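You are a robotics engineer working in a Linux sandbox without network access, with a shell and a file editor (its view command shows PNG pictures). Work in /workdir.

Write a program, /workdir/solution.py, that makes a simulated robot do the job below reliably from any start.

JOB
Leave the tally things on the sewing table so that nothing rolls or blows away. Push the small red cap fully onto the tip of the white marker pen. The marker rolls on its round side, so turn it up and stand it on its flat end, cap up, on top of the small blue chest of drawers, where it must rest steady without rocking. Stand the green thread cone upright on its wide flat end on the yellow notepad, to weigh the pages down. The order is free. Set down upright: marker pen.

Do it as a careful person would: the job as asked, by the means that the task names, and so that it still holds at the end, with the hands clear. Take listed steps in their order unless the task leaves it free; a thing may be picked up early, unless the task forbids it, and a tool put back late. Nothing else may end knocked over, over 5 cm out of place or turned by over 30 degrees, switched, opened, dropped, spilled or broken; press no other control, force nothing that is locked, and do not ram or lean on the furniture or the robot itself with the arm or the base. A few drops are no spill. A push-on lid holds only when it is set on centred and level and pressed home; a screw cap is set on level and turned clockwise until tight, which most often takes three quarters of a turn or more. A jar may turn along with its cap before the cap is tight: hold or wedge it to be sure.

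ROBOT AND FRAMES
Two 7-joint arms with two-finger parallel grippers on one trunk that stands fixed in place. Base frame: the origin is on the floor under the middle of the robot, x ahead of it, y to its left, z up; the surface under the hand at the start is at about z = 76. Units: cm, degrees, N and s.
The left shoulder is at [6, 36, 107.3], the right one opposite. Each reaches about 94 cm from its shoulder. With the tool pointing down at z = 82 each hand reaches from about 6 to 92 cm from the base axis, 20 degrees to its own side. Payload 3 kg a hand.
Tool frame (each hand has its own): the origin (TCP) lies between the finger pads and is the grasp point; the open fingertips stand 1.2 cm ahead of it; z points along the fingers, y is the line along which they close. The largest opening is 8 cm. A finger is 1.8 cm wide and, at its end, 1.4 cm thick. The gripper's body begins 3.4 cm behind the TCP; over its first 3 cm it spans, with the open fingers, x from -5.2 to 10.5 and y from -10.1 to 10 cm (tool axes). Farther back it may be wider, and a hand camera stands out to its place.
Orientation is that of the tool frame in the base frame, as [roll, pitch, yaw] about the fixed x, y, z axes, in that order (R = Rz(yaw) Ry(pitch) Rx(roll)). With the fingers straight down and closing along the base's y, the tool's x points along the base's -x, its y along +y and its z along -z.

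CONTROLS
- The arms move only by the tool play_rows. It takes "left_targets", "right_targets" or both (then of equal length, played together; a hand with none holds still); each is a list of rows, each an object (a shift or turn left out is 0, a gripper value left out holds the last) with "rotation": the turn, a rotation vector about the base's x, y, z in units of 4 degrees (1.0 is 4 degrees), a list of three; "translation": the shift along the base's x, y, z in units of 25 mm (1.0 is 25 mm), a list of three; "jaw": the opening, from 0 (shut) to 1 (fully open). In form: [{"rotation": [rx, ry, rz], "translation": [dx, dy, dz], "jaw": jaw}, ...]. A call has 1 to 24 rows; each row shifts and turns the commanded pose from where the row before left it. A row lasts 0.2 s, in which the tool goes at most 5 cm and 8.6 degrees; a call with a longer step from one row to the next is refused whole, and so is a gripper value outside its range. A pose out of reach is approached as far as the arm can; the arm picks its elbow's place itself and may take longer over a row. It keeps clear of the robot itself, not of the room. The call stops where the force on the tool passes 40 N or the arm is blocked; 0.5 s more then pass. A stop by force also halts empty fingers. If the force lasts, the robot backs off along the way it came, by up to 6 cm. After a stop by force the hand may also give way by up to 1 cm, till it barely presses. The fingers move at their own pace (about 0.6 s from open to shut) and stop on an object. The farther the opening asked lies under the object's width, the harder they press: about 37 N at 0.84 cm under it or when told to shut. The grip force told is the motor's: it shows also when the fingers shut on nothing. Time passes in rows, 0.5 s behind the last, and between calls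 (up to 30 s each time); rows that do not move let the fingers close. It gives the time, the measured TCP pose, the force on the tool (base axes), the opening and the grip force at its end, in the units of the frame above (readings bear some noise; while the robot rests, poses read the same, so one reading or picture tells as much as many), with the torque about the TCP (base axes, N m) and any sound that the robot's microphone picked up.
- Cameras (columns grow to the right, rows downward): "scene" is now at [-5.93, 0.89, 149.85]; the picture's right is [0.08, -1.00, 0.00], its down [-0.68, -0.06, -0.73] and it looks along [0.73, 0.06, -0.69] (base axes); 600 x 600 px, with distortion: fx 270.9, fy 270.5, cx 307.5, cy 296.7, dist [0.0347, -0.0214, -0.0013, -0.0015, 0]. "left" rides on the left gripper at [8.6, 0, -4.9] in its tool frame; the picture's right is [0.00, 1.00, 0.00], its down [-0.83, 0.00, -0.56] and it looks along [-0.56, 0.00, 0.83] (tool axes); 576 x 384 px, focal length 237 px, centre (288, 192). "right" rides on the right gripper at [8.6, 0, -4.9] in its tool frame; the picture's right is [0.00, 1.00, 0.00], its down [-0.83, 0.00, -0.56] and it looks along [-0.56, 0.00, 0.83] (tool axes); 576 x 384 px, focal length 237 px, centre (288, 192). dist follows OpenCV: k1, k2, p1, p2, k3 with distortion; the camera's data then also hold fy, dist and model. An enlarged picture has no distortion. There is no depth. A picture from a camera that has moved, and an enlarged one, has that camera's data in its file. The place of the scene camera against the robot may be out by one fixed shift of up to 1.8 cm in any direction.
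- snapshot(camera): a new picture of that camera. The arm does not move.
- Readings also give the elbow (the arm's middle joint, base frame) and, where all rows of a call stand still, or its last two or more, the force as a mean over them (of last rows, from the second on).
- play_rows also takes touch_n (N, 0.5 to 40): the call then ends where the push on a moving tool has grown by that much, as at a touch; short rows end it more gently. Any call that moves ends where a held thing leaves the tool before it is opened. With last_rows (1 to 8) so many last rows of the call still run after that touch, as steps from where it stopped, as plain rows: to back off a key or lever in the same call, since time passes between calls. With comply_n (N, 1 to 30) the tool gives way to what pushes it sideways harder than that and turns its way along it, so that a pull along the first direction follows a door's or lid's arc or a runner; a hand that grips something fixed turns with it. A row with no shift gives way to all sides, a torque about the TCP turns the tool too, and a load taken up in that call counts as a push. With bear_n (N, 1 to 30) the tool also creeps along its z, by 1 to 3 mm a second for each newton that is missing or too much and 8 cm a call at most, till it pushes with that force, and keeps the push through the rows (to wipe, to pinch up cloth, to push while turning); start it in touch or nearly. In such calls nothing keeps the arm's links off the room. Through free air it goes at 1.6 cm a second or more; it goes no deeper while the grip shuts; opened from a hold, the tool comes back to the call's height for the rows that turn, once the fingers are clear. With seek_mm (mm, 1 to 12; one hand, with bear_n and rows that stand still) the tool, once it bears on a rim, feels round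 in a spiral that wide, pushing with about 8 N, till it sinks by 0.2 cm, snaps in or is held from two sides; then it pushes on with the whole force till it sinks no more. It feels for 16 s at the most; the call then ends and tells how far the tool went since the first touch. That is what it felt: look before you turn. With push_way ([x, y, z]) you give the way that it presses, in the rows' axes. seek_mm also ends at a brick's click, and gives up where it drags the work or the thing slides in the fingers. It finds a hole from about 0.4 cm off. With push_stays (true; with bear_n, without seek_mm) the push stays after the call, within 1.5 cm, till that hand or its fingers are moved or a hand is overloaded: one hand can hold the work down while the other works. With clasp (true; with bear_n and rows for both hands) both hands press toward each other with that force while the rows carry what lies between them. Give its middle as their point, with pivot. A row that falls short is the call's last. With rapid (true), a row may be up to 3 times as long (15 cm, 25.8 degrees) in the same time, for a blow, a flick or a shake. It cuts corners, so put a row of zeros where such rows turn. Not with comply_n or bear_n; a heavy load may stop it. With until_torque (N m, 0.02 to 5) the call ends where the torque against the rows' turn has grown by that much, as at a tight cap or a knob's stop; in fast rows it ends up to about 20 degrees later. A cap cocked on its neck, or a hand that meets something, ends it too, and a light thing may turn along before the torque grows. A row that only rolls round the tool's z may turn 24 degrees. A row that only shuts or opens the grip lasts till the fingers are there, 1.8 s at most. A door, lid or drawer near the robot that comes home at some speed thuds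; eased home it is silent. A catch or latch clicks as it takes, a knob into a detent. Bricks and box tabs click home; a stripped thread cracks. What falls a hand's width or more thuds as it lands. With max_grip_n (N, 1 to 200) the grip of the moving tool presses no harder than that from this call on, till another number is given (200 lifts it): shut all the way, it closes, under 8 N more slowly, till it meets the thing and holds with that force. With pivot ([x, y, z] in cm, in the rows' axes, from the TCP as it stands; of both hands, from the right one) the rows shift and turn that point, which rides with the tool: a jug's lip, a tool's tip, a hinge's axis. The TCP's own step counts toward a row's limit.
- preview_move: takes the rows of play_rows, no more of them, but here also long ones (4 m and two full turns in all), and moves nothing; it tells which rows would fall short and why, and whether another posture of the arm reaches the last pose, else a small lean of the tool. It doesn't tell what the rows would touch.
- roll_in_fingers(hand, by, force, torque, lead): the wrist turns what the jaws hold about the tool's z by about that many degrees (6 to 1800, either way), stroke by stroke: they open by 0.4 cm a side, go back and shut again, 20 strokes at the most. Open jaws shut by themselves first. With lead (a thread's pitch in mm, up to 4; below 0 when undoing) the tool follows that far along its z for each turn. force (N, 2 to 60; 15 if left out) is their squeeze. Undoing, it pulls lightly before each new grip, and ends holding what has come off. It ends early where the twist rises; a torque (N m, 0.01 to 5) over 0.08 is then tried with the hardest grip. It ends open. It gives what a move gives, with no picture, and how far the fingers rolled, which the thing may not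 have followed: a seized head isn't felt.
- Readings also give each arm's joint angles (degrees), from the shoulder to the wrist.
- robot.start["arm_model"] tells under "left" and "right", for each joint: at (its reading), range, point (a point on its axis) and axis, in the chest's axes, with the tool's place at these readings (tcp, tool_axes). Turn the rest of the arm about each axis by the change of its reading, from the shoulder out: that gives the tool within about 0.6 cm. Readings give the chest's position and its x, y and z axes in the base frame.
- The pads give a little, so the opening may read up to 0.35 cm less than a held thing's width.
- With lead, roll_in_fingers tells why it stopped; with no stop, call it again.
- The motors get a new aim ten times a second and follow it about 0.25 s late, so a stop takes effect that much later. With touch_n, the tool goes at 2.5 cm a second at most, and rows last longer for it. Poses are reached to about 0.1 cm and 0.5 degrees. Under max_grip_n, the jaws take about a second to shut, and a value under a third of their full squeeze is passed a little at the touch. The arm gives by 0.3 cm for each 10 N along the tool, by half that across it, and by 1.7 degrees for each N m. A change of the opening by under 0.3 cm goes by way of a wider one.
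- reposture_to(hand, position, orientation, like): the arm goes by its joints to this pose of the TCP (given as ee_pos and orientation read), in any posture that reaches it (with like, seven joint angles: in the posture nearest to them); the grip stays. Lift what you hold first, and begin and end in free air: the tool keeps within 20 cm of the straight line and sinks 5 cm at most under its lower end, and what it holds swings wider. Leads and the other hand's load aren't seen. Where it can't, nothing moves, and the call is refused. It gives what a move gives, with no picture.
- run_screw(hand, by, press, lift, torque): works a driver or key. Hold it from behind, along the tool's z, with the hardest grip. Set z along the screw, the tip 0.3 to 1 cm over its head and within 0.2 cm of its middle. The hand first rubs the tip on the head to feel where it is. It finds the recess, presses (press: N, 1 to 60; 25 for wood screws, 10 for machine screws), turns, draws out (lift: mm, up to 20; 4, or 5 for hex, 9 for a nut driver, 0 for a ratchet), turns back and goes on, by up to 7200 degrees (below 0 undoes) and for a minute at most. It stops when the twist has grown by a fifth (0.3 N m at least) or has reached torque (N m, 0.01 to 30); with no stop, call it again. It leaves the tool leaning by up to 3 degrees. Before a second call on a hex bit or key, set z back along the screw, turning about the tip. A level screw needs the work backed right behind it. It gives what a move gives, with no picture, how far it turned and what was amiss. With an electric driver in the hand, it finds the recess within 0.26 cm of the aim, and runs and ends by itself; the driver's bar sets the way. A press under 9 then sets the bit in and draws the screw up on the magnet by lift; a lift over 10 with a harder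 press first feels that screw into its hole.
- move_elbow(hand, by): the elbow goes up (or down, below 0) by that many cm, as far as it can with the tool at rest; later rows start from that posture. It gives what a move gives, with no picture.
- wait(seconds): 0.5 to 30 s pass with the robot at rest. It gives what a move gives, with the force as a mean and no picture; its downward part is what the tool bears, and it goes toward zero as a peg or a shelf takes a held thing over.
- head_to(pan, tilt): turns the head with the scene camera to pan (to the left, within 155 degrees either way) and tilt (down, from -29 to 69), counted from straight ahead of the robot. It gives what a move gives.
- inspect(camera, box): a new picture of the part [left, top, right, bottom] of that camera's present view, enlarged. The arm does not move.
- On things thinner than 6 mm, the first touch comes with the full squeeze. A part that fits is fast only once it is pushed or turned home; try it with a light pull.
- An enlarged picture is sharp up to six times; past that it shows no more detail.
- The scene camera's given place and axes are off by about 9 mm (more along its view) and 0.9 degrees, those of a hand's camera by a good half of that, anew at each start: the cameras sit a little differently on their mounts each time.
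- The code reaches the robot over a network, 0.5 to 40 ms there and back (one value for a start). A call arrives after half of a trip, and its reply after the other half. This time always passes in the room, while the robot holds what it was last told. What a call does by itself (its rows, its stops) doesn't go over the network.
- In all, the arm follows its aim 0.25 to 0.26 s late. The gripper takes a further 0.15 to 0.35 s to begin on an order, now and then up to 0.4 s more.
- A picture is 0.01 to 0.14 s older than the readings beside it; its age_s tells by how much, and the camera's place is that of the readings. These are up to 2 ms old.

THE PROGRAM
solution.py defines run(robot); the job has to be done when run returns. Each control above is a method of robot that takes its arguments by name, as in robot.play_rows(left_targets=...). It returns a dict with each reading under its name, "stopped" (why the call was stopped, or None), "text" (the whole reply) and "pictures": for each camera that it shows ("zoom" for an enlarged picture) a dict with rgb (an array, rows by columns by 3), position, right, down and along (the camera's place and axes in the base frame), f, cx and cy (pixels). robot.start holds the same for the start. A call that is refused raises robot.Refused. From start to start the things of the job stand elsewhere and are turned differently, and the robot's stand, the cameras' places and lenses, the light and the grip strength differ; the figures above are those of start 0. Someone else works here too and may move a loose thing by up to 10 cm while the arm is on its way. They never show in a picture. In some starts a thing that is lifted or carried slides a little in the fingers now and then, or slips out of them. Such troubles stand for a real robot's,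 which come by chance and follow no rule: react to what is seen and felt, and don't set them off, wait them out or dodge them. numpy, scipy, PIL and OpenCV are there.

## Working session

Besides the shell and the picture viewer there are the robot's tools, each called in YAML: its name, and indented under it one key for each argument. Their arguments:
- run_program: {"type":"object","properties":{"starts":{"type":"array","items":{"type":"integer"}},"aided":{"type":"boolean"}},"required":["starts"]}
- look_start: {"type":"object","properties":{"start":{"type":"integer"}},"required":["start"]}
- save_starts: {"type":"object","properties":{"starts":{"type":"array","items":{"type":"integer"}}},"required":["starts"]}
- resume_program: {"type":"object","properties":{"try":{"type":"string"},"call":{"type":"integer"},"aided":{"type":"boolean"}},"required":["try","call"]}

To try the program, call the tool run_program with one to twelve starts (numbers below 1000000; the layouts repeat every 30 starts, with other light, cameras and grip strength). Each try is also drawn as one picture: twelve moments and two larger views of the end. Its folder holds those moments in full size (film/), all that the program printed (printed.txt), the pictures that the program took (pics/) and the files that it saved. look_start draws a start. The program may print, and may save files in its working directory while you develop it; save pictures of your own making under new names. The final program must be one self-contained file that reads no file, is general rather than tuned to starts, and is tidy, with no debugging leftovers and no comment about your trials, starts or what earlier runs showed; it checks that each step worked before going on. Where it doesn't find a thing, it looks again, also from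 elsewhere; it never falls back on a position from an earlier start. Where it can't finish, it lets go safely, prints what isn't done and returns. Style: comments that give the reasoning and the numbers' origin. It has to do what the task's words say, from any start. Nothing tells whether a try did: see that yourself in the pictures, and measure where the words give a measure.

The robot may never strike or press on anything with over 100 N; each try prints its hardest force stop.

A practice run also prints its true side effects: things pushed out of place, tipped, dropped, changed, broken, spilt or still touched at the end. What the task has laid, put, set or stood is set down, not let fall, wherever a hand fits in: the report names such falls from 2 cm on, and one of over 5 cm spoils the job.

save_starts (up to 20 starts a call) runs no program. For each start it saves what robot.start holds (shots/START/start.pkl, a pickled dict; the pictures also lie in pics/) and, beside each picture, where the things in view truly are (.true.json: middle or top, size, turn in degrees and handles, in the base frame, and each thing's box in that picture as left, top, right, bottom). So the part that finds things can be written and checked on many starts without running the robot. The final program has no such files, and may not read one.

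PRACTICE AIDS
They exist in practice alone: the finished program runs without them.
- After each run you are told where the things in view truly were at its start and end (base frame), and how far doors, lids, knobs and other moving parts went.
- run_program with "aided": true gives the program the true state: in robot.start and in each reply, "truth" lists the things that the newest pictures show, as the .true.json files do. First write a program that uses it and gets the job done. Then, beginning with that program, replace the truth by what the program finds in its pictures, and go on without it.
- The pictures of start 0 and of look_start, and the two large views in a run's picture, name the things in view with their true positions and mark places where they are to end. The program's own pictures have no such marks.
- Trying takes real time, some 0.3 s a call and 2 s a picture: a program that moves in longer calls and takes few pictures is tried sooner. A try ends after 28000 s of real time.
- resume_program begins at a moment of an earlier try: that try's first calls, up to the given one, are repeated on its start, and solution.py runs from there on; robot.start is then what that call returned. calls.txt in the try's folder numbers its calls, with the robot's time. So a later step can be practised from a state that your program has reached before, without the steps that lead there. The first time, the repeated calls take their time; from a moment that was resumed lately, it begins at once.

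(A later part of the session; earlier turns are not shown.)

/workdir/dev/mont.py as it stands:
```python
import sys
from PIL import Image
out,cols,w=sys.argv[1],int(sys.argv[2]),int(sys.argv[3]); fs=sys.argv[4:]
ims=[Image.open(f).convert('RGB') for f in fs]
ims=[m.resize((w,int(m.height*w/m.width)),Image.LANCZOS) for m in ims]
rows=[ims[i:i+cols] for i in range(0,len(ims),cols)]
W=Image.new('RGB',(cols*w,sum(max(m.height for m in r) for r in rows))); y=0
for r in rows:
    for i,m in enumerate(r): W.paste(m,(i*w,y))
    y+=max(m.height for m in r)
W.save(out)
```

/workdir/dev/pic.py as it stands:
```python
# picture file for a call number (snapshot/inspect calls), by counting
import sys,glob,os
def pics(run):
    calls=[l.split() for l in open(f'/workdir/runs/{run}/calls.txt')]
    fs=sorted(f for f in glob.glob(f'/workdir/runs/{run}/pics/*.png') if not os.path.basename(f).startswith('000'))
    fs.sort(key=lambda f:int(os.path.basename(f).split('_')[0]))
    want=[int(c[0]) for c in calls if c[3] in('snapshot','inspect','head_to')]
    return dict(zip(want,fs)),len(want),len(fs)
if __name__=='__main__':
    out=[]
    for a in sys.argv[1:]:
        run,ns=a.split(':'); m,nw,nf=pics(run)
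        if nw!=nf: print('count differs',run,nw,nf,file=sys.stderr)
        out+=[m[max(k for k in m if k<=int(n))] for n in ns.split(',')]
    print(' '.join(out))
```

```bash
cd /workdir && sed -n 1000,1330p solution.py
```

```text
        """Seeks all missing things in a camera's present view."""
        if self.missing():
            wide = self.snapshot(name)
            for shape in self.missing():
                self.sight(shape, name, wide)

    def find(self, *needed):
        """Seeks what is missing: with the hands as they stand, under where a thing was last held,
        from one place after another, and at last with the head's camera."""
        self.given_up -= set(needed)
        for arm in self.arms:
            self.search(arm.side)
        points = [arm.lost_at * (1, 1, 0) + FLOORS[1] * UP for arm in self.arms if arm.lost_at is not None]
        for point in points + [apply(self.table, (*spot, 3)) for spot in SURVEY_SPOTS]:
            if self.missing():
                arm = self.nearest_arm(point)
                with contextlib.suppress(NoWay):
                    self.look(arm, point, 28, swing=self.random.choice((-20, 0, 20)))
                self.search(arm.side)
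        if self.missing():
            near = apply(self.table, (20, 0, 0)) - self.robot.start["pictures"]["scene"]["position"]
            self.robot.head_to(pan=heading_of(near), tilt=angle_between(near, near * (1, 1, 0)))
            self.search("scene")
        self.given_up |= set(self.missing())
        for shape in self.given_up.intersection(needed):
            raise Setback(f"cannot find the {shape.name}")

    def lose(self, shape):
        """Gives up a thing's place, so that it is sought anew; with a load, the chest's and the pad's stay."""
        if shape.radius or not any(arm.load for arm in self.arms):
            del self.poses[shape]
        raise Setback(f"the {shape.name} is not where it was")

    def examine(self, arm, shape, closer=0, swing=0, tilt=15):
        """Takes a look at all of a thing; again if it is somewhere else, and from aside if it is hidden."""
        for other_swing in (swing - 50, swing + 50, None):
            aim = self.middle(shape)
            self.look(arm, aim, 1.5 * shape.reach + 9 - closer, swing, tilt)
            view = self.sight(shape, arm.side, self.snapshot(arm.side))
            if view is None:
                swing = other_swing
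            elif np.linalg.norm(self.middle(shape) - aim) < 3:
                break
        return view or self.lose(shape)

    def calibrate(self, arm, shape):
        """Finds how a hand's camera really sits, from one thing seen from four sides and distances."""
        camera = self.cameras[arm.side]
        if camera.landmark in (shape, CAP):     # the small, sharp cap gives the best result
            return
        views = [self.examine(arm, shape, closer, swing=swing, tilt=tilt)
                 for closer, swing, tilt in ((-3, -40, 15), (0, 0, 45), (-3, 40, 15), (4, 0, 0))]
        guess, old_mount = self.poses[shape], camera.mount

        def joint_fit(spin):
            pose = fit(shape, guess @ make_pose(turn=spin * UP), views, freedom_at_rest(shape, guess),
                       slack=1, calibrate=True)
            agreement = min(view.overlap(shape, pose, expected=True) for view in views)
            mount, camera.mount = camera.mount, old_mount
            return agreement, pose, mount

        # With the mount unknown, the cap's clip may have been fitted to any of its sides.
        spins = (0,) if shape is CONE else range(0, 360, 90)
        agreement, pose, mount = max(map(joint_fit, spins), key=lambda result: result[0])
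        if agreement < shape.match + 0.1:
            raise Setback(f"the views of the {shape.name} disagree")
        self.poses[shape], camera.mount, camera.landmark = pose, mount, shape

    def confirm(self, arm, shape, tolerance=1.5):
        """Measures a thing again, and any small one near the hand that looks out of place."""
        before = dict(self.poses)
        wide = self.snapshot(arm.side)
        if not self.sight(shape, arm.side, wide):
            self.lose(shape)
        for other, pose in before.items():
            near = other is not shape and other.radius and np.linalg.norm(pose[:3, 3] - arm.pose[:3, 3]) < 22
            if near and wide.share_seen(other, pose) > 0.7 and wide.overlap(other, pose, expected=True) < 0.4:
                self.sight(other, arm.side, wide)
            shift = np.linalg.norm(apply(pose, other.middle) - self.middle(other))
            turn = angle_between(pose[:3, 2], self.poses[other][:3, 2])
            if shift > (tolerance if other is shape else 1.5) or turn > 10:
                raise Setback(f"the {other.name} has moved")

    def measure_load(self, arm, freedom=CARRIED):
        """Finds how the held thing sits in the fingers; if not as it did, tries slides and swivels.

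        A cap held from above is taken not to swivel: that would hardly change its outline, and
        its weight gives it no cause to.
        """
        shape, pose = arm.load, arm.pose @ arm.grip
        foot, axis = arm.grip[:3, 3], arm.grip[:3, 2]
        pads = arm.pose @ make_pose(foot - (foot @ axis) * axis, (0, heading_of(axis[::-2]), 0))
        swivels = range(-40, 41, 8) if shape is CONE or axis[2] > -0.6 else (0,)
        wide = self.snapshot(arm.side, False)

        def attempts():
            yield pose, freedom
            yield pose, SLIPPED
            slid = [pads @ make_pose(turn=(0, swivel, 0)) @ make_pose(slide * UP) @ np.linalg.inv(pads) @ pose
                    for slide in np.arange(-3, 2.1, 0.5) for swivel in swivels]
            for guess in sorted(slid, key=lambda guess: -wide.overlap(shape, guess, expected=True))[:2]:
                yield guess, SLIPPED

        best, found = 0.87, None    # against more red a wrong fit overlaps by up to this much
        for guess, allowed in attempts():
            if guess is not pose or allowed is freedom:
                view = self.close_up(arm.side, wide, shape, guess, False)
            fitted = fit(shape, guess, [view], np.multiply(allowed, (1, 1, 1, 1, any(swivels), 1, 1)), frame=pads)
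            overlap = view.overlap(shape, fitted, expected=True) - 0.02 * (allowed is SLIPPED)
            if overlap > best:
                best, found = overlap, fitted
            if best > 0.9:
                break
        if found is not None:
            arm.grip = np.linalg.inv(arm.pose) @ found
        elif wide.filled(shape, pose) < 0.85:   # a thing that fills its old outline sits as it did
            raise Setback(f"cannot see how the {shape.name} sits in the fingers")

    def measure_lean(self, arm, spot):
        """Corrects the held pen's lean by where its foot is, if the camera sees past the cap.

        On a line along the chest's top, away from the camera, the white foot is the steepest rise
        of brightness: 7 to 18 % in half a millimetre, where shade makes 3 % at the most.
        """
        view = self.snapshot(arm.side)
        away = (spot - view.pose()[:3, 3]) * (1, 1, 0)
        line = spot + np.arange(-3.5, 2, 0.05)[:, None] * unit(away)
        light = map_coordinates(view.rgb[..., 0], view.project(line)[0].T[::-1], order=1, mode="nearest")
        rises = np.gradient(np.log(light + 5))
        if np.linalg.norm(away) > 5 and rises.max() > 0.05:
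            pose, foot = arm.pose @ arm.grip, line[rises.argmax()] + PEN.radius * unit(away)
            cap = apply(pose, PEN.middle)
            arm.grip = np.linalg.inv(arm.pose) @ swung(pose, cap - foot, cap)


# ---------------------------------------------------------------- the job

HOVER = 3.0     # a carried thing's height over its floor: clears the pad by about 2 cm
LEAN = 17.0     # of the cap as it meets the marker's neck
OUT, DRAW = 0.4, 0.35   # its shifts to the low side and back: the aim's error, 0.3 cm, and a little more
SPINS = range(0, 360, 15)
SLEWS = (0, -10, 10, -20, 20, -30, 30)      # at 30 degrees the open pads pass a marker by 0.6 cm


def righted(pose, place):
    """A nearly upright pose made quite upright by the least turn, with its foot at a place."""
    return shifted(swung(pose, UP, pose[:3, 3]), place - pose[:3, 3])


def approach(tool):
    """The poses of a pick: stand off, grip, lift."""
    return [backed_off(tool, 8), tool, shifted(tool, HOVER * UP)]


def placings(spots, grip):
    """Options for standing a held thing at some spots, turned any way: hover, set down, withdraw."""
    tools = [make_pose(spot, spin * UP) @ np.linalg.inv(grip) for spot in spots for spin in SPINS]
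    return np.array([approach(tool)[::-1] for tool in tools]), np.zeros(len(tools))


class Job:
    """The steps of the job.  Each may be begun again after a setback, from the state it finds."""

    def __init__(self, robot):
        self.robot, self.room = robot, Room(robot)
        self.arm = self.room.arms[0]    # the one at work
        self.troubles = (Setback, robot.Refused)
        self.cap_home = False
        self.taken = None               # the held thing's pose before it was lifted, and the tool's
        self.stood = set()              # what was set down by hand, as against fallen into place

    def use_arm(self, *shapes):
        """Chooses the arm that reaches some things best, and parks the other."""
        room = self.room
        room.find(*shapes)
        if not self.arm.load:
            self.arm = room.nearest_arm(*map(room.middle, shapes))
            room.park(room.arms[self.arm is room.arms[0]])
        return self.arm

    # ---- where things can go

    def placings_on(self, support, shape, grip):
        """Options for standing a held thing on the chest or the pad, the nearer its middle the better."""
        leeway = support.high[:2] - 5.5     # keeps even the cone's foot 2 cm from the edges
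        offsets = np.array([(*(leeway * share * level(heading)[:2]), support.high[2])
                            for share, step in ((0, 360), (0.5, 45), (1, 45)) for heading in range(0, 360, step)])
        options, costs = placings(apply(self.room.poses[support], offsets), grip)
        costs += np.repeat(4 * np.linalg.norm(offsets[:, :2], axis=1), len(SPINS))
        return options, costs + self.room.red_backdrop(shape, options[:, 0], options[:, 0] @ grip)

    def cappings(self, grip):
        """Options for putting the held cap on: stand off with the nib in view, hover, lean, push home."""
        marker = self.room.poses[MARKER]
        neck = apply(marker, NECK_TOP * UP)
        options, costs = placings([apply(marker, BARREL_TOP * UP)], grip)
        options = np.array([[away, shifted(home, 5 * UP),
                             turned(shifted(home, (NECK_TOP - BARREL_TOP) * UP), -LEAN * home[:3, 1], neck), home]
                            for _, home, away in options])
        return options, (costs + self.room.red_backdrop(MARKER, options[:, 0], [marker] * len(options))
                         + self.room.red_backdrop(CAP, options[:, 1], options[:, 1] @ grip))

    def spots_near(self, point):
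        """The nearest places on the bare table, well within its edges, priced by their distance."""
        room = self.room
        spots = apply(room.table, list(itertools.product(range(9, 40, 4), range(-30, 31, 5), (0,))))
        spots = [spot for spot in spots if all(room.inset(spot, s) < -5 for s in (PAD, CHEST) if s in room.poses)]
        spots = np.array(sorted(spots, key=lambda spot: np.linalg.norm(spot - point))[:20])
        return spots, np.linalg.norm(spots - point, axis=1)

    def stands_on(self, shape, support):
        """Whether a thing was stood on a support and is still upright, 1 cm or more from its edges."""
        if shape not in self.stood or shape not in self.room.poses:
            return False
        pose = self.room.poses[shape]
        return stands(pose) and self.room.inset(pose[:3, 3], support) > shape.radius + 1

    # ---- taking hold

    def gripping(self, shape, pose, height, tilt):
        """The tool's pose for a grip on a thing at rest, with the pads side by side."""
        tool = pose @ tool_pose(height * UP, 0 if stands(pose) else heading_of(pose[2, :2]), tilt)
        # The fingertips stand up to 1.5 cm under the TCP, and must clear the floor.
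        tool[2, 3] = max(tool[2, 3], (self.room.floor_under(shape, pose) or TABLE_Z) + 1.55)
        return tool

    def grasps(self, shape, height, tilt, slews=SLEWS):
        """Tool poses and prices for one grip: from all sides of a standing thing, and over a lying
        one slewed by some angles, which may keep the wide hand off the chest."""
        room, pose = self.room, self.room.poses[shape]
        tool = self.gripping(shape, pose, height, tilt)
        if tool[2, 2] > -0.1:
            return
        axis = apply(pose, np.outer(np.linspace(0, shape.length, 7), UP))
        surroundings = room.rehearsals(self.arm, 0, touching=shape)[1]
        for yaw in SPINS if stands(pose) else slews:
            about = turned(np.eye(4), yaw * UP, tool[:3, 3])
            if stands(pose):
                # A pad that meets the clip at a slant would spin the cap.
                to_clip = angle_between(abs((about @ tool)[:3, 1] @ pose[:3, :3]), (1, 0, 0))
                yield about @ tool, 10 * (shape is CAP and 10 < to_clip < 55)
            else:
                # The closing pads swing the thing square to them, which must not knock anything.
                swing = (yaw + 90) % 180 - 90
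                swung_axis = apply(turned(np.eye(4), swing * UP, tool[:3, 3]), axis)
                if swing == 0 or surroundings.distances(swung_axis).min() > 0.5:
                    yield about @ tool, abs(swing)

    def reaimed(self, tool, shape, tolerance):
        """A grip's tool pose, moved along with a new measurement of the thing."""
        before = self.room.poses[shape]
        self.room.confirm(self.arm, shape, tolerance)
        pose = self.room.poses[shape]
        if not stands(pose):
            tool = turned(tool, (heading_of(pose[:3, 2]) - heading_of(before[:3, 2])) * UP, before[:3, 3])
        return shifted(tool, pose[:3, 3] - before[:3, 3])

    def take(self, shape, grasps):
        """Grips a thing at the best of some priced tool poses.

        The aim is corrected twice on the way in.  Two such looks at a thing at rest agree to about
        0.1 cm, so at 0.3 cm it is rolling or sliding, and the hand does not go on.
        """
        room, arm = self.room, self.arm
        tools, prices = zip(*grasps)
        tool = tools[room.go(arm, [approach(tool) for tool in tools], np.array(prices), shape)]
        tool = self.reaimed(tool, shape, 1.5)
        arm.move(backed_off(tool, 7))
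        tool = self.reaimed(tool, shape, 0.3)
        pose = room.poses[shape]
        touched = arm.feel(backed_off(tool, 1.2), 0.5, FIRM) or arm.feel(tool, 0.2, FIRM)
        if touched and np.linalg.norm(arm.pose[:3, 3] - tool[:3, 3]) > 0.5:
            raise Setback(f"the fingers met something on their way to the {shape.name}")
        if stands(pose) and room.snapshot(arm.side).overlap(shape, pose, expected=True) < 0.45:
            raise Setback(f"the {shape.name} is not between the fingers")
        if not stands(pose):    # under 8 N the fingers close slowly, and flick nothing that lies askew
            arm.play([{"jaw": 0}], max_grip_n=7)
        arm.play([{"jaw": 0}], max_grip_n=200)
        if arm.opening < shape.radius:
            arm.set_opening(loose(2 * shape.radius))
            raise Setback(f"the fingers missed the {shape.name}")
        grip = np.linalg.inv(arm.pose) @ room.poses.pop(shape)
        arm.load, arm.grip = shape, swung(grip, grip[:3, 2] * (1, 0, 1), np.zeros(3))   # flat pads swing it square
        self.taken = arm.pose @ arm.grip, arm.pose
        self.stood.discard(shape)

    def lift(self):
        self.arm.move(shifted(self.arm.pose, HOVER * UP), 0.5)

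    def pick(self, shape, onward):
        """Lifts a thing by a grip that suits what is to follow; onward gives that grip's options."""
        room, arm = self.room, self.arm
        arm.set_opening(loose(2 * shape.radius))
        grasps = []
        for height, tilt, price in shape.grips(room.poses[shape]):
            grip = np.linalg.inv(tool_pose(height * UP, 0, tilt))
            price += screen(*room.rehearsals(arm, arm.opening, shape, grip, MARKER), *onward(grip))[0].min()
            grasps += [(tool, price + extra) for tool, extra in self.grasps(shape, height, tilt)]
        try:
            self.take(shape, grasps)
        except NoWay:
            self.move_clear(shape)
            raise Setback(f"the {shape.name} was in an awkward place and had to be moved first") from None
        room.measure_load(arm, JUST_GRIPPED)
        self.lift()

    def move_clear(self, shape):
        """Takes a thing by any grip that there is room for, the more from above and the nearer its
        middle the better, and lays it where there is more.  If there is none, pushes it."""
        slews = SLEWS + tuple(slew + 180 for slew in SLEWS)
        grasps = [(tool, price + 2 * abs(height - shape.length / 2) + 30 * np.hypot(*tool[:2, 2]))
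                  for height in np.linspace(1.2, shape.high[2] - 1.2, 5) for tilt in range(-145, 46, 12)
                  if shape.clears_palm(height, tilt) for tool, price in self.grasps(shape, height, tilt, slews)]
        try:
            self.take(shape, grasps)
        except NoWay:
            self.nudge(shape)
        else:
            self.lift()
            self.lay_down()

    def nudge(self, shape):
        """Pushes a thing towards open ground with the shut fingertips.

        Only a hand that stands square to the chest gets close to it, so all ways count from there.
        """
        room, arm, pose = self.room, self.arm, self.room.poses[shape]
        arm.set_opening(0)
        far, near = room.rehearsals(arm, 0, touching=shape)
        floor = room.floor_under(shape, pose) or TABLE_Z
        points = apply(pose, np.outer(np.linspace(shape.radius, shape.length - shape.radius, 3), UP))
```

```bash
cd /workdir && python3 dev/mont.py /tmp/a.png 4 320 $(python3 dev/pic.py 043_start614:44,49,55,60 043_start619:42,46,48,51) && python3 dev/mont.py /tmp/b.png 4 320 $(for s in 605 614 619 622 630 641 647 653 667 676 688 699; do ls runs/043_start$s/pics/*zoom.png | sort | tail -1; done); for s in 605 614 619 622 630 641 647 653 667 676 688 699; do cmp runs/043_start$s/solution.py solution.py; done; sed -n 1330,1590p solution.py
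```

```text
        points = apply(pose, np.outer(np.linspace(shape.radius, shape.length - shape.radius, 3), UP))
        points[:, 2] = floor + 1.8      # for the TCP: the tips then pass 0.3 to 0.6 cm over the floor
        headings = heading_of(room.poses.get(CHEST, room.table)[:3, 0]) + np.arange(0, 360, 15)
        hands = [tool_pose((0, 0, 0), heading, tilt) for heading in headings for tilt in (0, 28, -30, -55)]
        options, costs = [], []
        for way, length in itertools.product(map(level, headings[::2]), (3, 7)):
            track = points + np.linspace(1, length, 4)[:, None, None] * way
            if (near.distances(track).min() < 0.3 or near.edge_distance(track[-1]).min() < 5
                    or room.floor_under(shape, shifted(pose, (length + 2) * way)) != floor):
                continue
            openness = near.distances(track[-1].mean(0) + 8 * UP).min()
            for point, aside in itertools.product(np.unique(points, axis=0), (-1, 0, 1)):
                starts = make_pose(point - (shape.radius + 2.5) * way + aside * np.cross(UP, way)) @ hands
                for start in starts[far.gaps(placed(starts, far.on_tool)).min(1) > 0]:
                    end = shifted(start, (length + 1) * way)
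                    options.append([backed_off(start, 8), start, end, backed_off(end, 5)])
                    costs.append(8 * (10 - openness) + 5 * abs(aside))
        _, start, end, _ = options[room.go(arm, options, np.array(costs), shape)]
        if not arm.feel(start, 0.3, BUMP):
            arm.feel(end, 0.3, FIRM)
        arm.move(backed_off(arm.pose, 5), 1.0)

    # ---- letting go

    def let_go(self):
        """Opens the fingers and draws them back along their own line, past the thing."""
        arm = self.arm
        shape, arm.load = arm.load, None
        self.room.poses[shape] = arm.pose @ arm.grip
        arm.set_opening(loose(arm.opening))
        arm.move(backed_off(arm.pose, 8), 1.0)

    def lay_down(self):
        """Sets the held thing on the bare table as it was taken, where it is easy to take again."""
        room, arm, shape = self.room, self.arm, self.arm.load
        pose, tool = self.taken
        middle = apply(pose, shape.length / 2 * UP)
        middle[2] = room.floor_under(shape, pose) or TABLE_Z
        spots, costs = self.spots_near(middle)
        moves = [make_pose(spot, yaw * UP) @ make_pose(-middle) for spot in spots for yaw in range(0, 360, 30)]
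        again = self.gripping(shape, pose, *shape.grips(pose)[0][:2])
        ease = screen(*room.rehearsals(arm, loose(2 * shape.radius)),
                      np.array([approach(move @ again) for move in moves]), np.repeat(costs, 12))[0]
        move = moves[room.go(arm, [approach(move @ tool)[::-1] for move in moves], np.minimum(ease, 500))]
        arm.feel(shifted(move @ tool, -0.4 * UP), 0.2, TOUCH)
        self.let_go()
        if not room.sight(shape, arm.side, room.snapshot(arm.side)):
            room.lose(shape)

    def set_down(self, support):
        """Stands the held thing on the chest or the pad, lowering it until it touches."""
        room, arm, shape = self.room, self.arm, self.arm.load
        room.measure_load(arm)
        options, costs = self.placings_on(support, shape, arm.grip)
        spot = (options[room.go(arm, options, costs), 1] @ arm.grip)[:3, 3]
        room.confirm(arm, support)
        for height in (HOVER, 1):
            room.measure_load(arm)
            self.hold_upright(spot + height * UP)
        self.lower_onto(spot)

    def hold_upright(self, place):
        arm = self.arm
        arm.move(righted(arm.pose @ arm.grip, place) @ np.linalg.inv(arm.grip), 1.0)

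    def lower_onto(self, spot):
        """Lowers the held thing from 1 cm until it touches, and leaves it there."""
        arm, shape = self.arm, self.arm.load
        touched = arm.feel(shifted(arm.pose, -2.2 * UP), 0.15, TOUCH)
        if not touched or (arm.pose @ arm.grip)[2, 3] > spot[2] + 0.8:
            raise Setback(f"the {shape.name} did not touch down where it should")
        self.leave_standing(spot)

    def leave_standing(self, spot):
        """Lets go of a thing that stands at a spot, and looks whether it stays."""
        room, arm, shape = self.room, self.arm, self.arm.load
        self.let_go()
        room.poses[shape] = righted(room.poses[shape], spot)
        self.stood.add(shape)
        if not room.sight(shape, arm.side, room.snapshot(arm.side)):
            room.examine(arm, shape)    # from the side it may be lost against the red cone

    def stand_on(self, shape, support, landmark):
        """Stands a thing on the chest or the pad; the camera is first calibrated on a landmark."""
        room, arm = self.room, self.use_arm(shape, support)
        if arm.load not in (None, shape):
            self.lay_down()
        if not arm.load:
            room.calibrate(arm, landmark)
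            room.examine(arm, support)
            room.examine(arm, shape)
            self.pick(shape, lambda grip: self.placings_on(support, shape, grip))
        self.set_down(support)
        if not self.stands_on(shape, support):
            raise Setback(f"the {shape.name} does not stand on the {support.name}")

    # ---- the cap

    def hook_cap(self, scatter):
        """Works the cap's mouth over the marker's neck; says if it is on.

        The bore is only 0.2 mm wider than the flat-topped neck, finer than the arm can aim.  So
        the cap comes down leaning, draws its low rim against the neck, which centres the two,
        and is then righted step by step while it sinks.  The aim is scattered by up to some cm,
        so that a miss is not repeated.
        """
        arm = self.arm
        neck = apply(self.room.poses[MARKER], NECK_TOP * UP) + (*self.room.random.uniform(-scatter, scatter, 2), 0)
        upright = righted(arm.pose @ arm.grip, neck)
        low_side = unit(np.cross(UP, arm.pose[:3, 1]))

        def tool(height, lean=0.0, offset=0.0):
            cap = turned(upright, lean * np.cross(UP, low_side), neck)
            return shifted(cap, height * UP + offset * low_side) @ np.linalg.inv(arm.grip)

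        def height():
            return (arm.pose @ arm.grip)[2, 3] - neck[2]

        arm.move(tool(1.4), 1.0)
        if arm.feel(tool(0.35), 0.15, GRAZE):   # the nib, 0.9 cm long, should enter untouched
            return False
        arm.slide(tool(0.35, LEAN, OUT), 1.5)
        arm.feel(tool(-0.3, LEAN, OUT), 0.05, GRAZE)
        rim = height()
        arm.slide(tool(rim + 0.08, LEAN, OUT), 0.1)
        arm.slide(tool(rim + 0.08, LEAN, -DRAW), 0.1)
        arm.feel(tool(rim - 0.4, LEAN, -DRAW), 0.05, GRAZE)
        for lean, offset in ((LEAN * 2 / 3, -DRAW), (LEAN / 3, -0.77 * DRAW), (0, -0.36 * DRAW)):
            arm.slide(tool(height() + 0.03, lean, offset), 1.0)
            arm.feel(tool(height() - 0.3, lean, offset), 0.05, GRAZE)
        arm.slide(tool(height()), 0.1)
        return arm.feel(tool(-3.0), 0.12, FIRM) and height() < -0.3

    def press_cap(self):
        """Pushes the cap home, where it snaps at about 12 N; says if that was heard.

        The aim lies 2.5 cm deeper, as the arm gives and the cap may slide in the fingers.
        """
        arm = self.arm
        way = self.room.poses[MARKER][2, 3] + BARREL_TOP - (arm.pose @ arm.grip)[2, 3]
        aim = shifted(arm.pose, (way - 2.5) * UP)
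        for force in (18, 28, 32):
            resisted = arm.feel(aim, 0.15, force)
            if "snap" in "".join(arm.heard):
                return True
            if not resisted:
                raise Setback("the marker gave way under the cap")
        return False

    def put_cap_on(self):
        """Pushes the cap onto the marker, which stands on the chest."""
        room, arm = self.room, self.use_arm(MARKER, CHEST)
        if not arm.load:
            room.calibrate(arm, CAP)
            room.examine(arm, CAP)
            self.pick(CAP, self.cappings)
        room.measure_load(arm)
        room.go(arm, *self.cappings(arm.grip), MARKER)
        for scatter in (0, 0.15, 0.3):
            room.measure_load(arm)
            room.confirm(arm, MARKER)
            away, hover = arm.pose, shifted(backed_off(arm.pose, -8), 5 * UP)
            arm.move(hover)
            room.measure_load(arm)
            arm.heard.clear()
            if self.hook_cap(scatter):
                break
            arm.slide(shifted(arm.pose, (hover[2, 3] - arm.pose[2, 3]) * UP), 0.5)
            arm.move(hover)
            arm.move(away)
        else:
            raise Setback("the cap does not go on")
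        self.cap_home = self.press_cap()
        room.things = [CHEST, PAD, CONE, PEN]
        arm.load, arm.grip = PEN, arm.grip @ make_pose(-BARREL_TOP * UP)
        self.release_pen(room.poses.pop(MARKER)[:3, 3])

    def release_pen(self, spot):
        """Lets go of the capped marker, after setting it down anew if it leans.

        A cap that swivels in the fingers pushes the marker's foot aside, and at a lean of
        8 degrees the marker would topple.
        """
        room, arm = self.room, self.arm
        room.measure_load(arm)
        room.measure_lean(arm, spot)
        pose = arm.pose @ arm.grip
        spot[:2] = pose[:2, 3]
        if angle_between(pose[:3, 2], UP) < 3:
            self.leave_standing(spot)
        else:
            self.hold_upright(spot + 0.5 * UP)
            self.lower_onto(spot)

    # ---- the two halves of the job

    def ensure(self, shape, support, landmark):
        """Stands a thing on its support, unless a fresh look shows that it is there."""
        self.room.find(shape, support, landmark)
        if self.stands_on(shape, support) and not self.arm.load:
            self.room.examine(self.use_arm(shape, support), shape)
        if not self.stands_on(shape, support):
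            self.stand_on(shape, support, landmark)

    def weigh_down_pad(self):
        self.ensure(CONE, PAD, CONE)

    def cap_and_stand_marker(self):
        if PEN in self.room.things:
            self.ensure(PEN, CHEST, PEN)
        else:
            self.ensure(MARKER, CHEST, CAP)
            self.put_cap_on()

    def free_hand(self):
        """Lays down what is held; if there is no way to, lowers it where it is until it touches."""
        with contextlib.suppress(*self.troubles):
            if self.arm.load:
                self.lay_down()
        with contextlib.suppress(*self.troubles):
            if self.arm.load:
                self.arm.feel(shifted(self.arm.pose, (TABLE_Z - self.arm.pose[2, 3]) * UP), 0.3, TOUCH)
                self.let_go()

    def persist(self, step):
        """Begins a step again after each setback, 15 times at the most; says if it was done.

        A held thing is kept for two more tries, and then laid down to be taken anew.
        """
        room, stuck = self.room, 0
        for attempt in range(15):
            if sum(arm.knocks for arm in room.arms) > 2:    # the table is not as modelled: do no more harm
                break
            room.restlessness = 3 * attempt
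            try:
                step()
                return True
            except self.troubles as trouble:
                print(f"Trying again: {trouble}")
                stuck = stuck + 1 if self.arm.load else 0
                if stuck > 2 or isinstance(trouble, NoWay):
                    self.free_hand()
                with contextlib.suppress(*self.troubles):
                    if self.arm.load:
                        room.shift_load(self.arm)
                    else:
                        room.withdraw(self.arm)
        self.free_hand()
        return False


def run(robot):
    job = Job(robot)
    steps = {"the cone on the notepad": job.weigh_down_pad, "the capped marker on the chest": job.cap_and_stand_marker}
    for _ in range(2):      # the second round looks whether both still hold, and mends what does not
        undone = [name for name, step in steps.items() if not job.persist(step)]
    if not job.cap_home:
        undone.append("the cap pushed home until it snaps")
    with contextlib.suppress(*job.troubles):
        job.room.park(job.arm)
    print("Not done: " + "; ".join(undone) if undone else "Done.")
```

View /tmp/a.png

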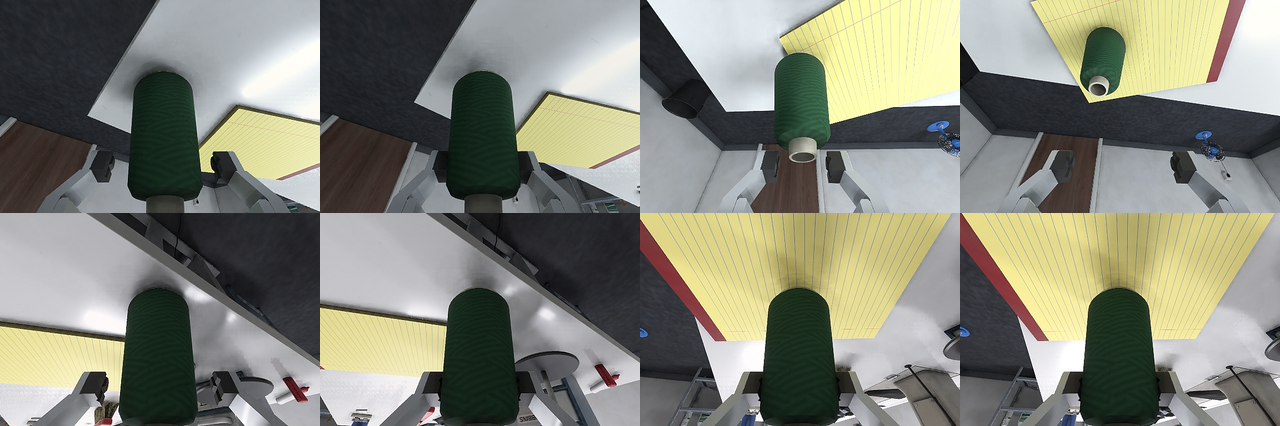

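View /tmp/b.png

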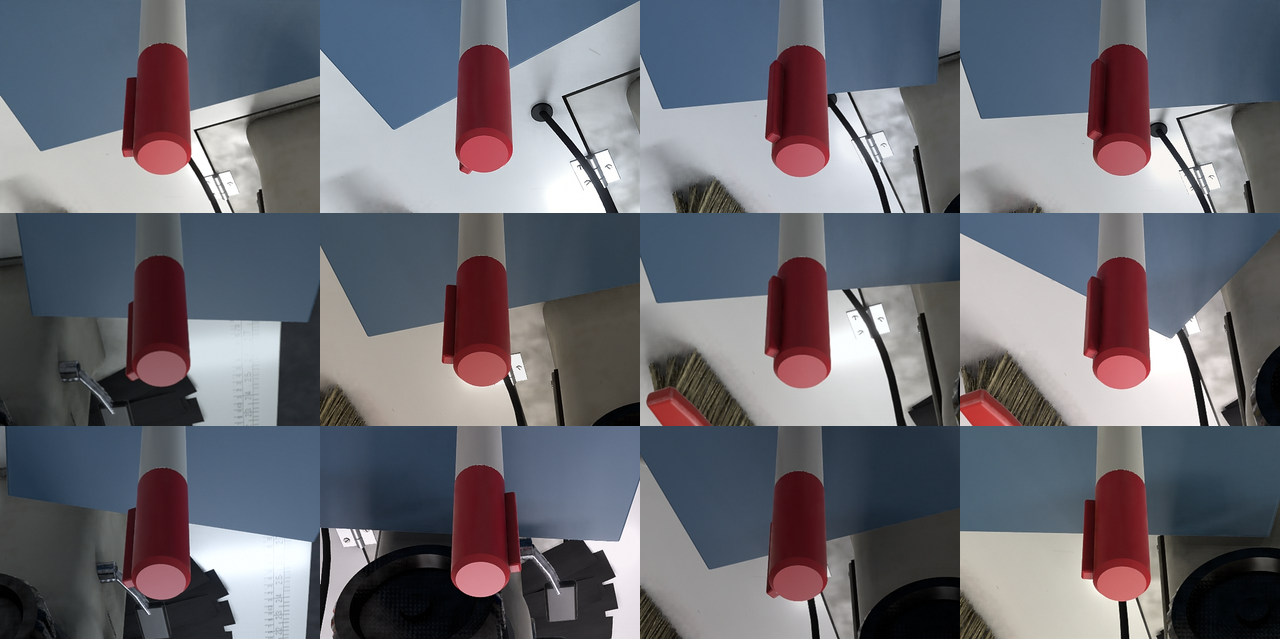

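run_program:
  starts: [721,752,783,814,846,878,910,942,973]

```text
start 721: the program ran to its end; ended at 229 s after 174 calls; force stops 0; side effects: none; picture: runs/044_start721/film.png
truly, at the start (base frame, cm): marker pen middle [61.9, 30.9, 76.9], turned 124.0 degrees; small parts chest middle [78.5, 12.6, 82.1], turned 126.0 degrees; green thread cone middle [55.0, -27.3, 82.0], turned -87.0 degrees; tally pad middle [81.7, -22.1, 76.4], turned -177.0 degrees; handwheel middle [88.3, 19.5, 96.2], turned to 0.0 degrees (shut 0.0, open 360.0); marker cap middle [58.0, 19.8, 78.3], turned 180.0 degrees; upper parts drawer middle [78.1, 13.2, 83.7], slid to 0.0 (shut 0.0, open 11.0); lower parts drawer middle [78.1, 13.2, 77.9], slid to 0.0 (shut 0.0, open 11.0); red thread cone middle [73.5, -4.0, 89.0], turned 180.0 degrees; stitch length dial middle [96.5, 25.6, 92.8], turned to -15.0 degrees (shut -105.0, open 105.0); reverse lever middle [96.3, 26.0, 86.8], turned to -0.0 degrees (shut 0.0, open 25.0)
truly, at the end (base frame, cm): marker pen middle [77.3, 14.6, 94.3], turned -79.0 degrees; small parts chest middle [78.5, 12.6, 82.1], turned 126.0 degrees; green thread cone middle [82.1, -21.1, 82.8], turned -38.0 degrees; tally pad middle [81.7, -22.1, 76.4], turned -177.0 degrees
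truly, parts that move: handwheel turns from 0 (shut) to 360 (open) degrees: 0 at the start, 0 to 0 on the way, 0 at the end; upper parts drawer slides from 0 (shut) to 110 (open) mm: 0 at the start, 0 to 0 on the way, 0 at the end; lower parts drawer slides from 0 (shut) to 110 (open) mm: 0 at the start, 0 to 0 on the way, 0 at the end; stitch length dial turns from -105 (shut) to 105 (open) degrees: -15 at the start, -15 to -15 on the way, -15 at the end; reverse lever turns from 0 (shut) to 25 (open) degrees: -0 at the start, -0 to -0 on the way, -0 at the end; bobbin winder latch turns from -35 (shut) to 10 (open) degrees: -35 at the start, -35 to -35 on the way, -35 at the end; speed dial turns from -90 (shut) to 90 (open) degrees: 0 at the start, 0 to 0 on the way, 0 at the end; bobbin winder spindle turns from 0 (shut) to 360 (open) degrees: 0 at the start, 0 to 0 on the way, 0 at the end
Trying again: the cone has moved
Done.

start 752: the program ran to its end; ended at 255 s after 187 calls; force stops 0; side effects: none; picture: runs/044_start752/film.png
truly, at the start (base frame, cm): marker pen middle [66.9, 25.9, 76.9], turned 124.0 degrees; small parts chest middle [83.1, 5.2, 82.1], turned -179.0 degrees; green thread cone middle [62.7, -40.8, 82.0], turned -163.0 degrees; tally pad middle [94.3, -33.2, 76.4], turned -175.0 degrees; marker cap middle [63.0, 14.8, 78.3], turned 180.0 degrees; red thread cone middle [78.5, -9.0, 89.0], turned 180.0 degrees
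truly, at the end (base frame, cm): marker pen middle [82.9, 5.2, 94.3], turned -81.0 degrees; small parts chest middle [83.1, 5.2, 82.1], turned -179.0 degrees; green thread cone middle [94.8, -32.0, 82.8], turned -152.0 degrees; tally pad middle [94.3, -33.2, 76.4], turned -175.0 degrees
truly, parts that move: upper parts drawer slides from 0 (shut) to 110 (open) mm: 0 at the start, 0 to 0 on the way, 0 at the end; lower parts drawer slides from 0 (shut) to 110 (open) mm: 0 at the start, 0 to 0 on the way, 0 at the end; handwheel turns from 0 (shut) to 360 (open) degrees: 0 at the start, 0 to 0 on the way, 0 at the end; stitch length dial turns from -105 (shut) to 105 (open) degrees: -15 at the start, -15 to -15 on the way, -15 at the end; reverse lever turns from 0 (shut) to 25 (open) degrees: -0 at the start, -0 to -0 on the way, -0 at the end; bobbin winder latch turns from -35 (shut) to 10 (open) degrees: -35 at the start, -35 to -35 on the way, -35 at the end; bobbin winder spindle turns from 0 (shut) to 360 (open) degrees: 0 at the start, 0 to 0 on the way, 0 at the end; needle lamp switch turns from -40 (shut) to 40 (open) degrees: -40 at the start, -40 to -40 on the way, -40 at the end
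Done.

start 783: the program ran to its end; ended at 217 s after 168 calls; force stops 0; side effects: none; picture: runs/044_start783/film.png
truly, at the start (base frame, cm): marker pen middle [61.8, 35.9, 76.9], turned 124.0 degrees; small parts chest middle [79.4, 24.6, 82.1], turned 81.0 degrees; green thread cone middle [59.2, -25.9, 82.0], turned 170.0 degrees; tally pad middle [78.5, -18.4, 76.4], turned 13.0 degrees; red thread cone middle [73.5, 1.0, 89.0], turned -180.0 degrees; marker cap middle [58.0, 24.8, 78.3], turned -180.0 degrees; upper parts drawer middle [79.5, 25.3, 83.7], slid to 0.0 (shut 0.0, open 11.0); handwheel middle [88.3, 24.5, 96.2], turned to 0.0 degrees (shut 0.0, open 360.0); bobbin winder latch middle [93.3, 21.9, 102.0], turned to -35.0 degrees (shut -35.0, open 10.0)
truly, at the end (base frame, cm): marker pen middle [77.6, 25.0, 94.3], turned -81.0 degrees; small parts chest middle [79.4, 24.6, 82.1], turned 81.0 degrees; green thread cone middle [79.2, -19.4, 82.8], turned -155.0 degrees; tally pad middle [78.5, -18.4, 76.4], turned 13.0 degrees
truly, parts that move: upper parts drawer slides from 0 (shut) to 110 (open) mm: 0 at the start, 0 to 0 on the way, 0 at the end; handwheel turns from 0 (shut) to 360 (open) degrees: 0 at the start, 0 to 0 on the way, 0 at the end; bobbin winder latch turns from -35 (shut) to 10 (open) degrees: -35 at the start, -35 to -35 on the way, -35 at the end; lower parts drawer slides from 0 (shut) to 110 (open) mm: 0 at the start, 0 to 0 on the way, 0 at the end; stitch length dial turns from -105 (shut) to 105 (open) degrees: -15 at the start, -15 to -15 on the way, -15 at the end; reverse lever turns from 0 (shut) to 25 (open) degrees: -0 at the start, -0 to -0 on the way, -0 at the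 end; speed dial turns from -90 (shut) to 90 (open) degrees: 0 at the start, 0 to 0 on the way, 0 at the end; bobbin winder spindle turns from 0 (shut) to 360 (open) degrees: 0 at the start, 0 to 0 on the way, 0 at the end
Trying again: the right arm met something on its way
Done.

start 814: the program ran to its end; ended at 220 s after 166 calls; force stops 0; side effects: none; picture: runs/044_start814/film.png
truly, at the start (base frame, cm): marker pen middle [61.9, 30.9, 76.9], turned 124.0 degrees; small parts chest middle [81.9, 20.8, 82.1], turned -96.0 degrees; green thread cone middle [56.0, -16.7, 82.0], turned 17.0 degrees; tally pad middle [75.3, -28.9, 76.4], turned 5.0 degrees; red thread cone middle [73.5, -4.0, 89.0], turned 180.0 degrees; marker cap middle [58.0, 19.8, 78.3], turned 180.0 degrees; handwheel middle [88.3, 19.5, 96.2], turned to 0.0 degrees (shut 0.0, open 360.0); upper parts drawer middle [81.8, 20.0, 83.7], slid to 0.0 (shut 0.0, open 11.0); speed dial middle [93.9, 23.5, 103.7], turned to 0.0 degrees (shut -90.0, open 90.0)
truly, at the end (base frame, cm): marker pen middle [79.6, 21.0, 94.3], turned -66.0 degrees; small parts chest middle [81.9, 20.8, 82.1], turned -96.0 degrees; green thread cone middle [75.6, -30.0, 82.8], turned 27.0 degrees; tally pad middle [75.3, -28.9, 76.4], turned 5.0 degrees
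truly, parts that move: handwheel turns from 0 (shut) to 360 (open) degrees: 0 at the start, 0 to 0 on the way, 0 at the end; upper parts drawer slides from 0 (shut) to 110 (open) mm: 0 at the start, 0 to 0 on the way, 0 at the end; speed dial turns from -90 (shut) to 90 (open) degrees: 0 at the start, 0 to 0 on the way, 0 at the end; lower parts drawer slides from 0 (shut) to 110 (open) mm: 0 at the start, 0 to 0 on the way, 0 at the end; bobbin winder latch turns from -35 (shut) to 10 (open) degrees: -35 at the start, -35 to -35 on the way, -35 at the end; stitch length dial turns from -105 (shut) to 105 (open) degrees: -15 at the start, -15 to -15 on the way, -15 at the end; reverse lever turns from 0 (shut) to 25 (open) degrees: -0 at the start, -0 to -0 on the way, -0 at the end; bobbin winder spindle turns from 0 (shut) to 360 (open) degrees: 0 at the start, 0 to 0 on the way, 0 at the end
Done.

start 846: the program ran to its end; ended at 215 s after 163 calls; force stops 0; side effects: none; picture: runs/044_start846/film.png
truly, at the start (base frame, cm): marker pen middle [66.8, 25.9, 76.9], turned 124.0 degrees; small parts chest middle [82.9, 10.3, 82.1], turned 5.0 degrees; green thread cone middle [62.8, -33.6, 82.0], turned -168.0 degrees; tally pad middle [86.7, -31.6, 76.4], turned 180.0 degrees; marker cap middle [63.0, 14.8, 78.3], turned -180.0 degrees; red thread cone middle [78.5, -9.0, 89.0], turned -180.0 degrees; handwheel middle [93.3, 14.5, 96.2], turned to 0.0 degrees (shut 0.0, open 360.0); bobbin winder latch middle [98.3, 11.9, 102.0], turned to -35.0 degrees (shut -35.0, open 10.0)
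truly, at the end (base frame, cm): marker pen middle [81.9, 11.6, 94.3], turned -95.0 degrees; small parts chest middle [82.9, 10.3, 82.1], turned 5.0 degrees; green thread cone middle [87.1, -30.4, 82.8], turned -156.0 degrees; tally pad middle [86.7, -31.6, 76.4], turned 180.0 degrees
truly, parts that move: handwheel turns from 0 (shut) to 360 (open) degrees: 0 at the start, 0 to 0 on the way, 0 at the end; bobbin winder latch turns from -35 (shut) to 10 (open) degrees: -35 at the start, -35 to -35 on the way, -35 at the end; stitch length dial turns from -105 (shut) to 105 (open) degrees: -15 at the start, -15 to -15 on the way, -15 at the end; reverse lever turns from 0 (shut) to 25 (open) degrees: -0 at the start, -0 to -0 on the way, -0 at the end; speed dial turns from -90 (shut) to 90 (open) degrees: 0 at the start, 0 to 0 on the way, 0 at the end; bobbin winder spindle turns from 0 (shut) to 360 (open) degrees: 0 at the start, 0 to 0 on the way, 0 at the end; upper parts drawer slides from 0 (shut) to 110 (open) mm: 0 at the start, 0 to 0 on the way, 0 at the end; needle lamp switch turns from -40 (shut) to 40 (open) degrees: -40 at the start, -40 to -40 on the way, -40 at the end
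Done.

start 878: the program ran to its end; ended at 213 s after 162 calls; force stops 0; side effects: none; picture: runs/044_start878/film.png
truly, at the start (base frame, cm): marker pen middle [61.9, 30.9, 76.9], turned 124.0 degrees; small parts chest middle [75.6, 13.1, 82.1], turned -67.0 degrees; green thread cone middle [58.7, -22.5, 82.0], turned 165.0 degrees; tally pad middle [78.3, -21.9, 76.4], turned 174.0 degrees; marker cap middle [58.0, 19.8, 78.3], turned 180.0 degrees; handwheel middle [88.3, 19.5, 96.2], turned to 0.0 degrees (shut 0.0, open 360.0); upper parts drawer middle [75.9, 12.4, 83.7], slid to 0.0 (shut 0.0, open 11.0); speed dial middle [93.9, 23.5, 103.7], turned to 0.0 degrees (shut -90.0, open 90.0); red thread cone middle [73.5, -4.0, 89.0], turned 180.0 degrees; bobbin winder latch middle [93.3, 16.9, 102.0], turned to -35.0 degrees (shut -35.0, open 10.0); lower parts drawer middle [75.9, 12.4, 77.9], slid to 0.0 (shut 0.0, open 11.0); stitch length dial middle [96.5, 25.6, 92.8], turned to -15.0 degrees (shut -105.0, open 105.0); bobbin winder spindle middle [96.5, 17.4, 101.4], turned to 0.0 degrees (shut 0.0, open 360.0); reverse lever middle [96.3, 26.0, 86.8], turned to -0.0 degrees (shut 0.0, open 25.0)
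truly, at the end (base frame, cm): marker pen middle [75.4, 13.2, 94.3], turned -80.0 degrees; small parts chest middle [75.6, 13.1, 82.1], turned -67.0 degrees; green thread cone middle [78.8, -20.8, 82.8], turned -154.0 degrees; tally pad middle [78.3, -21.9, 76.4], turned 174.0 degrees
truly, parts that move: handwheel turns from 0 (shut) to 360 (open) degrees: 0 at the start, 0 to 0 on the way, 0 at the end; upper parts drawer slides from 0 (shut) to 110 (open) mm: 0 at the start, 0 to 0 on the way, 0 at the end; speed dial turns from -90 (shut) to 90 (open) degrees: 0 at the start, 0 to 0 on the way, 0 at the end; bobbin winder latch turns from -35 (shut) to 10 (open) degrees: -35 at the start, -35 to -35 on the way, -35 at the end; lower parts drawer slides from 0 (shut) to 110 (open) mm: 0 at the start, 0 to 0 on the way, 0 at the end; stitch length dial turns from -105 (shut) to 105 (open) degrees: -15 at the start, -15 to -15 on the way, -15 at the end; bobbin winder spindle turns from 0 (shut) to 360 (open) degrees: 0 at the start, 0 to 0 on the way, 0 at the end; reverse lever turns from 0 (shut) to 25 (open) degrees: -0 at the start, -0 to -0 on the way, -0 at the end
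Done.

start 910: the program ran to its end; ended at 224 s after 159 calls; force stops 0; side effects: none; picture: runs/044_start910/film.png
truly, at the start (base frame, cm): marker pen middle [66.8, 30.9, 76.9], turned 124.0 degrees; small parts chest middle [83.9, 12.3, 82.1], turned 8.0 degrees; green thread cone middle [60.7, -22.1, 82.0], turned 121.0 degrees; tally pad middle [91.4, -25.0, 76.4], turned -81.0 degrees; marker cap middle [63.0, 19.8, 78.3], turned -180.0 degrees; red thread cone middle [78.5, -4.0, 89.0], turned -180.0 degrees; handwheel middle [93.3, 19.5, 96.2], turned to 0.0 degrees (shut 0.0, open 360.0); stitch length dial middle [101.5, 25.7, 92.8], turned to -15.0 degrees (shut -105.0, open 105.0); reverse lever middle [101.2, 26.1, 86.8], turned to -0.0 degrees (shut 0.0, open 25.0)
truly, at the end (base frame, cm): marker pen middle [83.8, 12.3, 94.3], turned -75.0 degrees; small parts chest middle [83.9, 12.3, 82.1], turned 8.0 degrees; green thread cone middle [91.0, -24.9, 82.8], turned 149.0 degrees; tally pad middle [91.4, -25.0, 76.4], turned -81.0 degrees
truly, parts that move: handwheel turns from 0 (shut) to 360 (open) degrees: 0 at the start, 0 to 0 on the way, 0 at the end; stitch length dial turns from -105 (shut) to 105 (open) degrees: -15 at the start, -15 to -15 on the way, -15 at the end; reverse lever turns from 0 (shut) to 25 (open) degrees: -0 at the start, -0 to -0 on the way, -0 at the end; bobbin winder latch turns from -35 (shut) to 10 (open) degrees: -35 at the start, -35 to -35 on the way, -35 at the end; bobbin winder spindle turns from 0 (shut) to 360 (open) degrees: 0 at the start, 0 to 0 on the way, 0 at the end; upper parts drawer slides from 0 (shut) to 110 (open) mm: 0 at the start, 0 to 0 on the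 way, 0 at the end; needle lamp switch turns from -40 (shut) to 40 (open) degrees: -40 at the start, -40 to -40 on the way, -40 at the end; speed dial turns from -90 (shut) to 90 (open) degrees: 0 at the start, 0 to 0 on the way, 0 at the end
Done.

start 942: the program ran to its end; ended at 210 s after 164 calls; force stops 0; side effects: none; picture: runs/044_start942/film.png
truly, at the start (base frame, cm): marker pen middle [61.8, 35.9, 76.9], turned 124.0 degrees; small parts chest middle [80.6, 34.7, 82.1], turned 1.0 degrees; green thread cone middle [57.7, -20.4, 82.0], turned 144.0 degrees; tally pad middle [76.0, -22.6, 76.4], turned -3.0 degrees; red thread cone middle [73.5, 1.0, 89.0], turned -180.0 degrees; marker cap middle [58.0, 24.8, 78.3], turned -180.0 degrees; handwheel middle [88.3, 24.5, 96.2], turned to 0.0 degrees (shut 0.0, open 360.0); bobbin winder latch middle [93.3, 21.9, 102.0], turned to -35.0 degrees (shut -35.0, open 10.0); stitch length dial middle [96.5, 30.7, 92.8], turned to -15.0 degrees (shut -105.0, open 105.0)
truly, at the end (base frame, cm): marker pen middle [80.7, 34.6, 94.3], turned -117.0 degrees; small parts chest middle [80.6, 34.7, 82.1], turned 1.0 degrees; green thread cone middle [76.3, -23.6, 82.8], turned 145.0 degrees; tally pad middle [76.0, -22.6, 76.4], turned -3.0 degrees
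truly, parts that move: handwheel turns from 0 (shut) to 360 (open) degrees: 0 at the start, 0 to 0 on the way, 0 at the end; bobbin winder latch turns from -35 (shut) to 10 (open) degrees: -35 at the start, -35 to -35 on the way, -35 at the end; stitch length dial turns from -105 (shut) to 105 (open) degrees: -15 at the start, -15 to -15 on the way, -15 at the end; reverse lever turns from 0 (shut) to 25 (open) degrees: -0 at the start, -0 to -0 on the way, -0 at the end; speed dial turns from -90 (shut) to 90 (open) degrees: 0 at the start, 0 to 0 on the way, 0 at the end; bobbin winder spindle turns from 0 (shut) to 360 (open) degrees: 0 at the start, 0 to 0 on the way, 0 at the end; upper parts drawer slides from 0 (shut) to 110 (open) mm: 0 at the start, 0 to 0 on the way, 0 at the end; counter reset button slides from 0 (shut) to 3 (open) mm: -0 at the start, -0 to -0 on the way, -0 at the end
Done.

start 973: the program ran to its end; ended at 217 s after 176 calls; force stops 0; side effects: none; picture: runs/044_start973/film.png
truly, at the start (base frame, cm): marker pen middle [61.9, 30.9, 76.9], turned 124.0 degrees; small parts chest middle [76.8, 14.5, 82.1], turned 175.0 degrees; green thread cone middle [56.8, -30.4, 82.0], turned 118.0 degrees; tally pad middle [81.9, -23.2, 76.4], turned 7.0 degrees; red thread cone middle [73.5, -4.0, 89.0], turned 180.0 degrees; marker cap middle [58.0, 19.8, 78.3], turned 180.0 degrees; handwheel middle [88.3, 19.5, 96.2], turned to 0.0 degrees (shut 0.0, open 360.0); upper parts drawer middle [76.1, 14.5, 83.7], slid to 0.0 (shut 0.0, open 11.0); bobbin winder latch middle [93.3, 16.9, 102.0], turned to -35.0 degrees (shut -35.0, open 10.0); lower parts drawer middle [76.1, 14.5, 77.9], slid to 0.0 (shut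 0.0, open 11.0); bobbin winder spindle middle [96.5, 17.4, 101.4], turned to 0.0 degrees (shut 0.0, open 360.0); stitch length dial middle [96.5, 25.6, 92.8], turned to -15.0 degrees (shut -105.0, open 105.0)
truly, at the end (base frame, cm): marker pen middle [76.4, 14.7, 94.3], turned -80.0 degrees; small parts chest middle [76.8, 14.5, 82.1], turned 175.0 degrees; green thread cone middle [82.5, -24.2, 82.8], turned 125.0 degrees; tally pad middle [81.9, -23.2, 76.4], turned 7.0 degrees
truly, parts that move: handwheel turns from 0 (shut) to 360 (open) degrees: 0 at the start, 0 to 0 on the way, 0 at the end; upper parts drawer slides from 0 (shut) to 110 (open) mm: 0 at the start, 0 to 0 on the way, 0 at the end; bobbin winder latch turns from -35 (shut) to 10 (open) degrees: -35 at the start, -35 to -35 on the way, -35 at the end; lower parts drawer slides from 0 (shut) to 110 (open) mm: 0 at the start, 0 to 0 on the way, 0 at the end; bobbin winder spindle turns from 0 (shut) to 360 (open) degrees: 0 at the start, 0 to 0 on the way, 0 at the end; stitch length dial turns from -105 (shut) to 105 (open) degrees: -15 at the start, -15 to -15 on the way, -15 at the end; reverse lever turns from 0 (shut) to 25 (open) degrees: -0 at the start, -0 to -0 on the way, -0 at the end; speed dial turns from -90 (shut) to 90 (open) degrees: 0 at the start, 0 to 0 on the way, 0 at the end
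Trying again: the cone has moved
Done.
```

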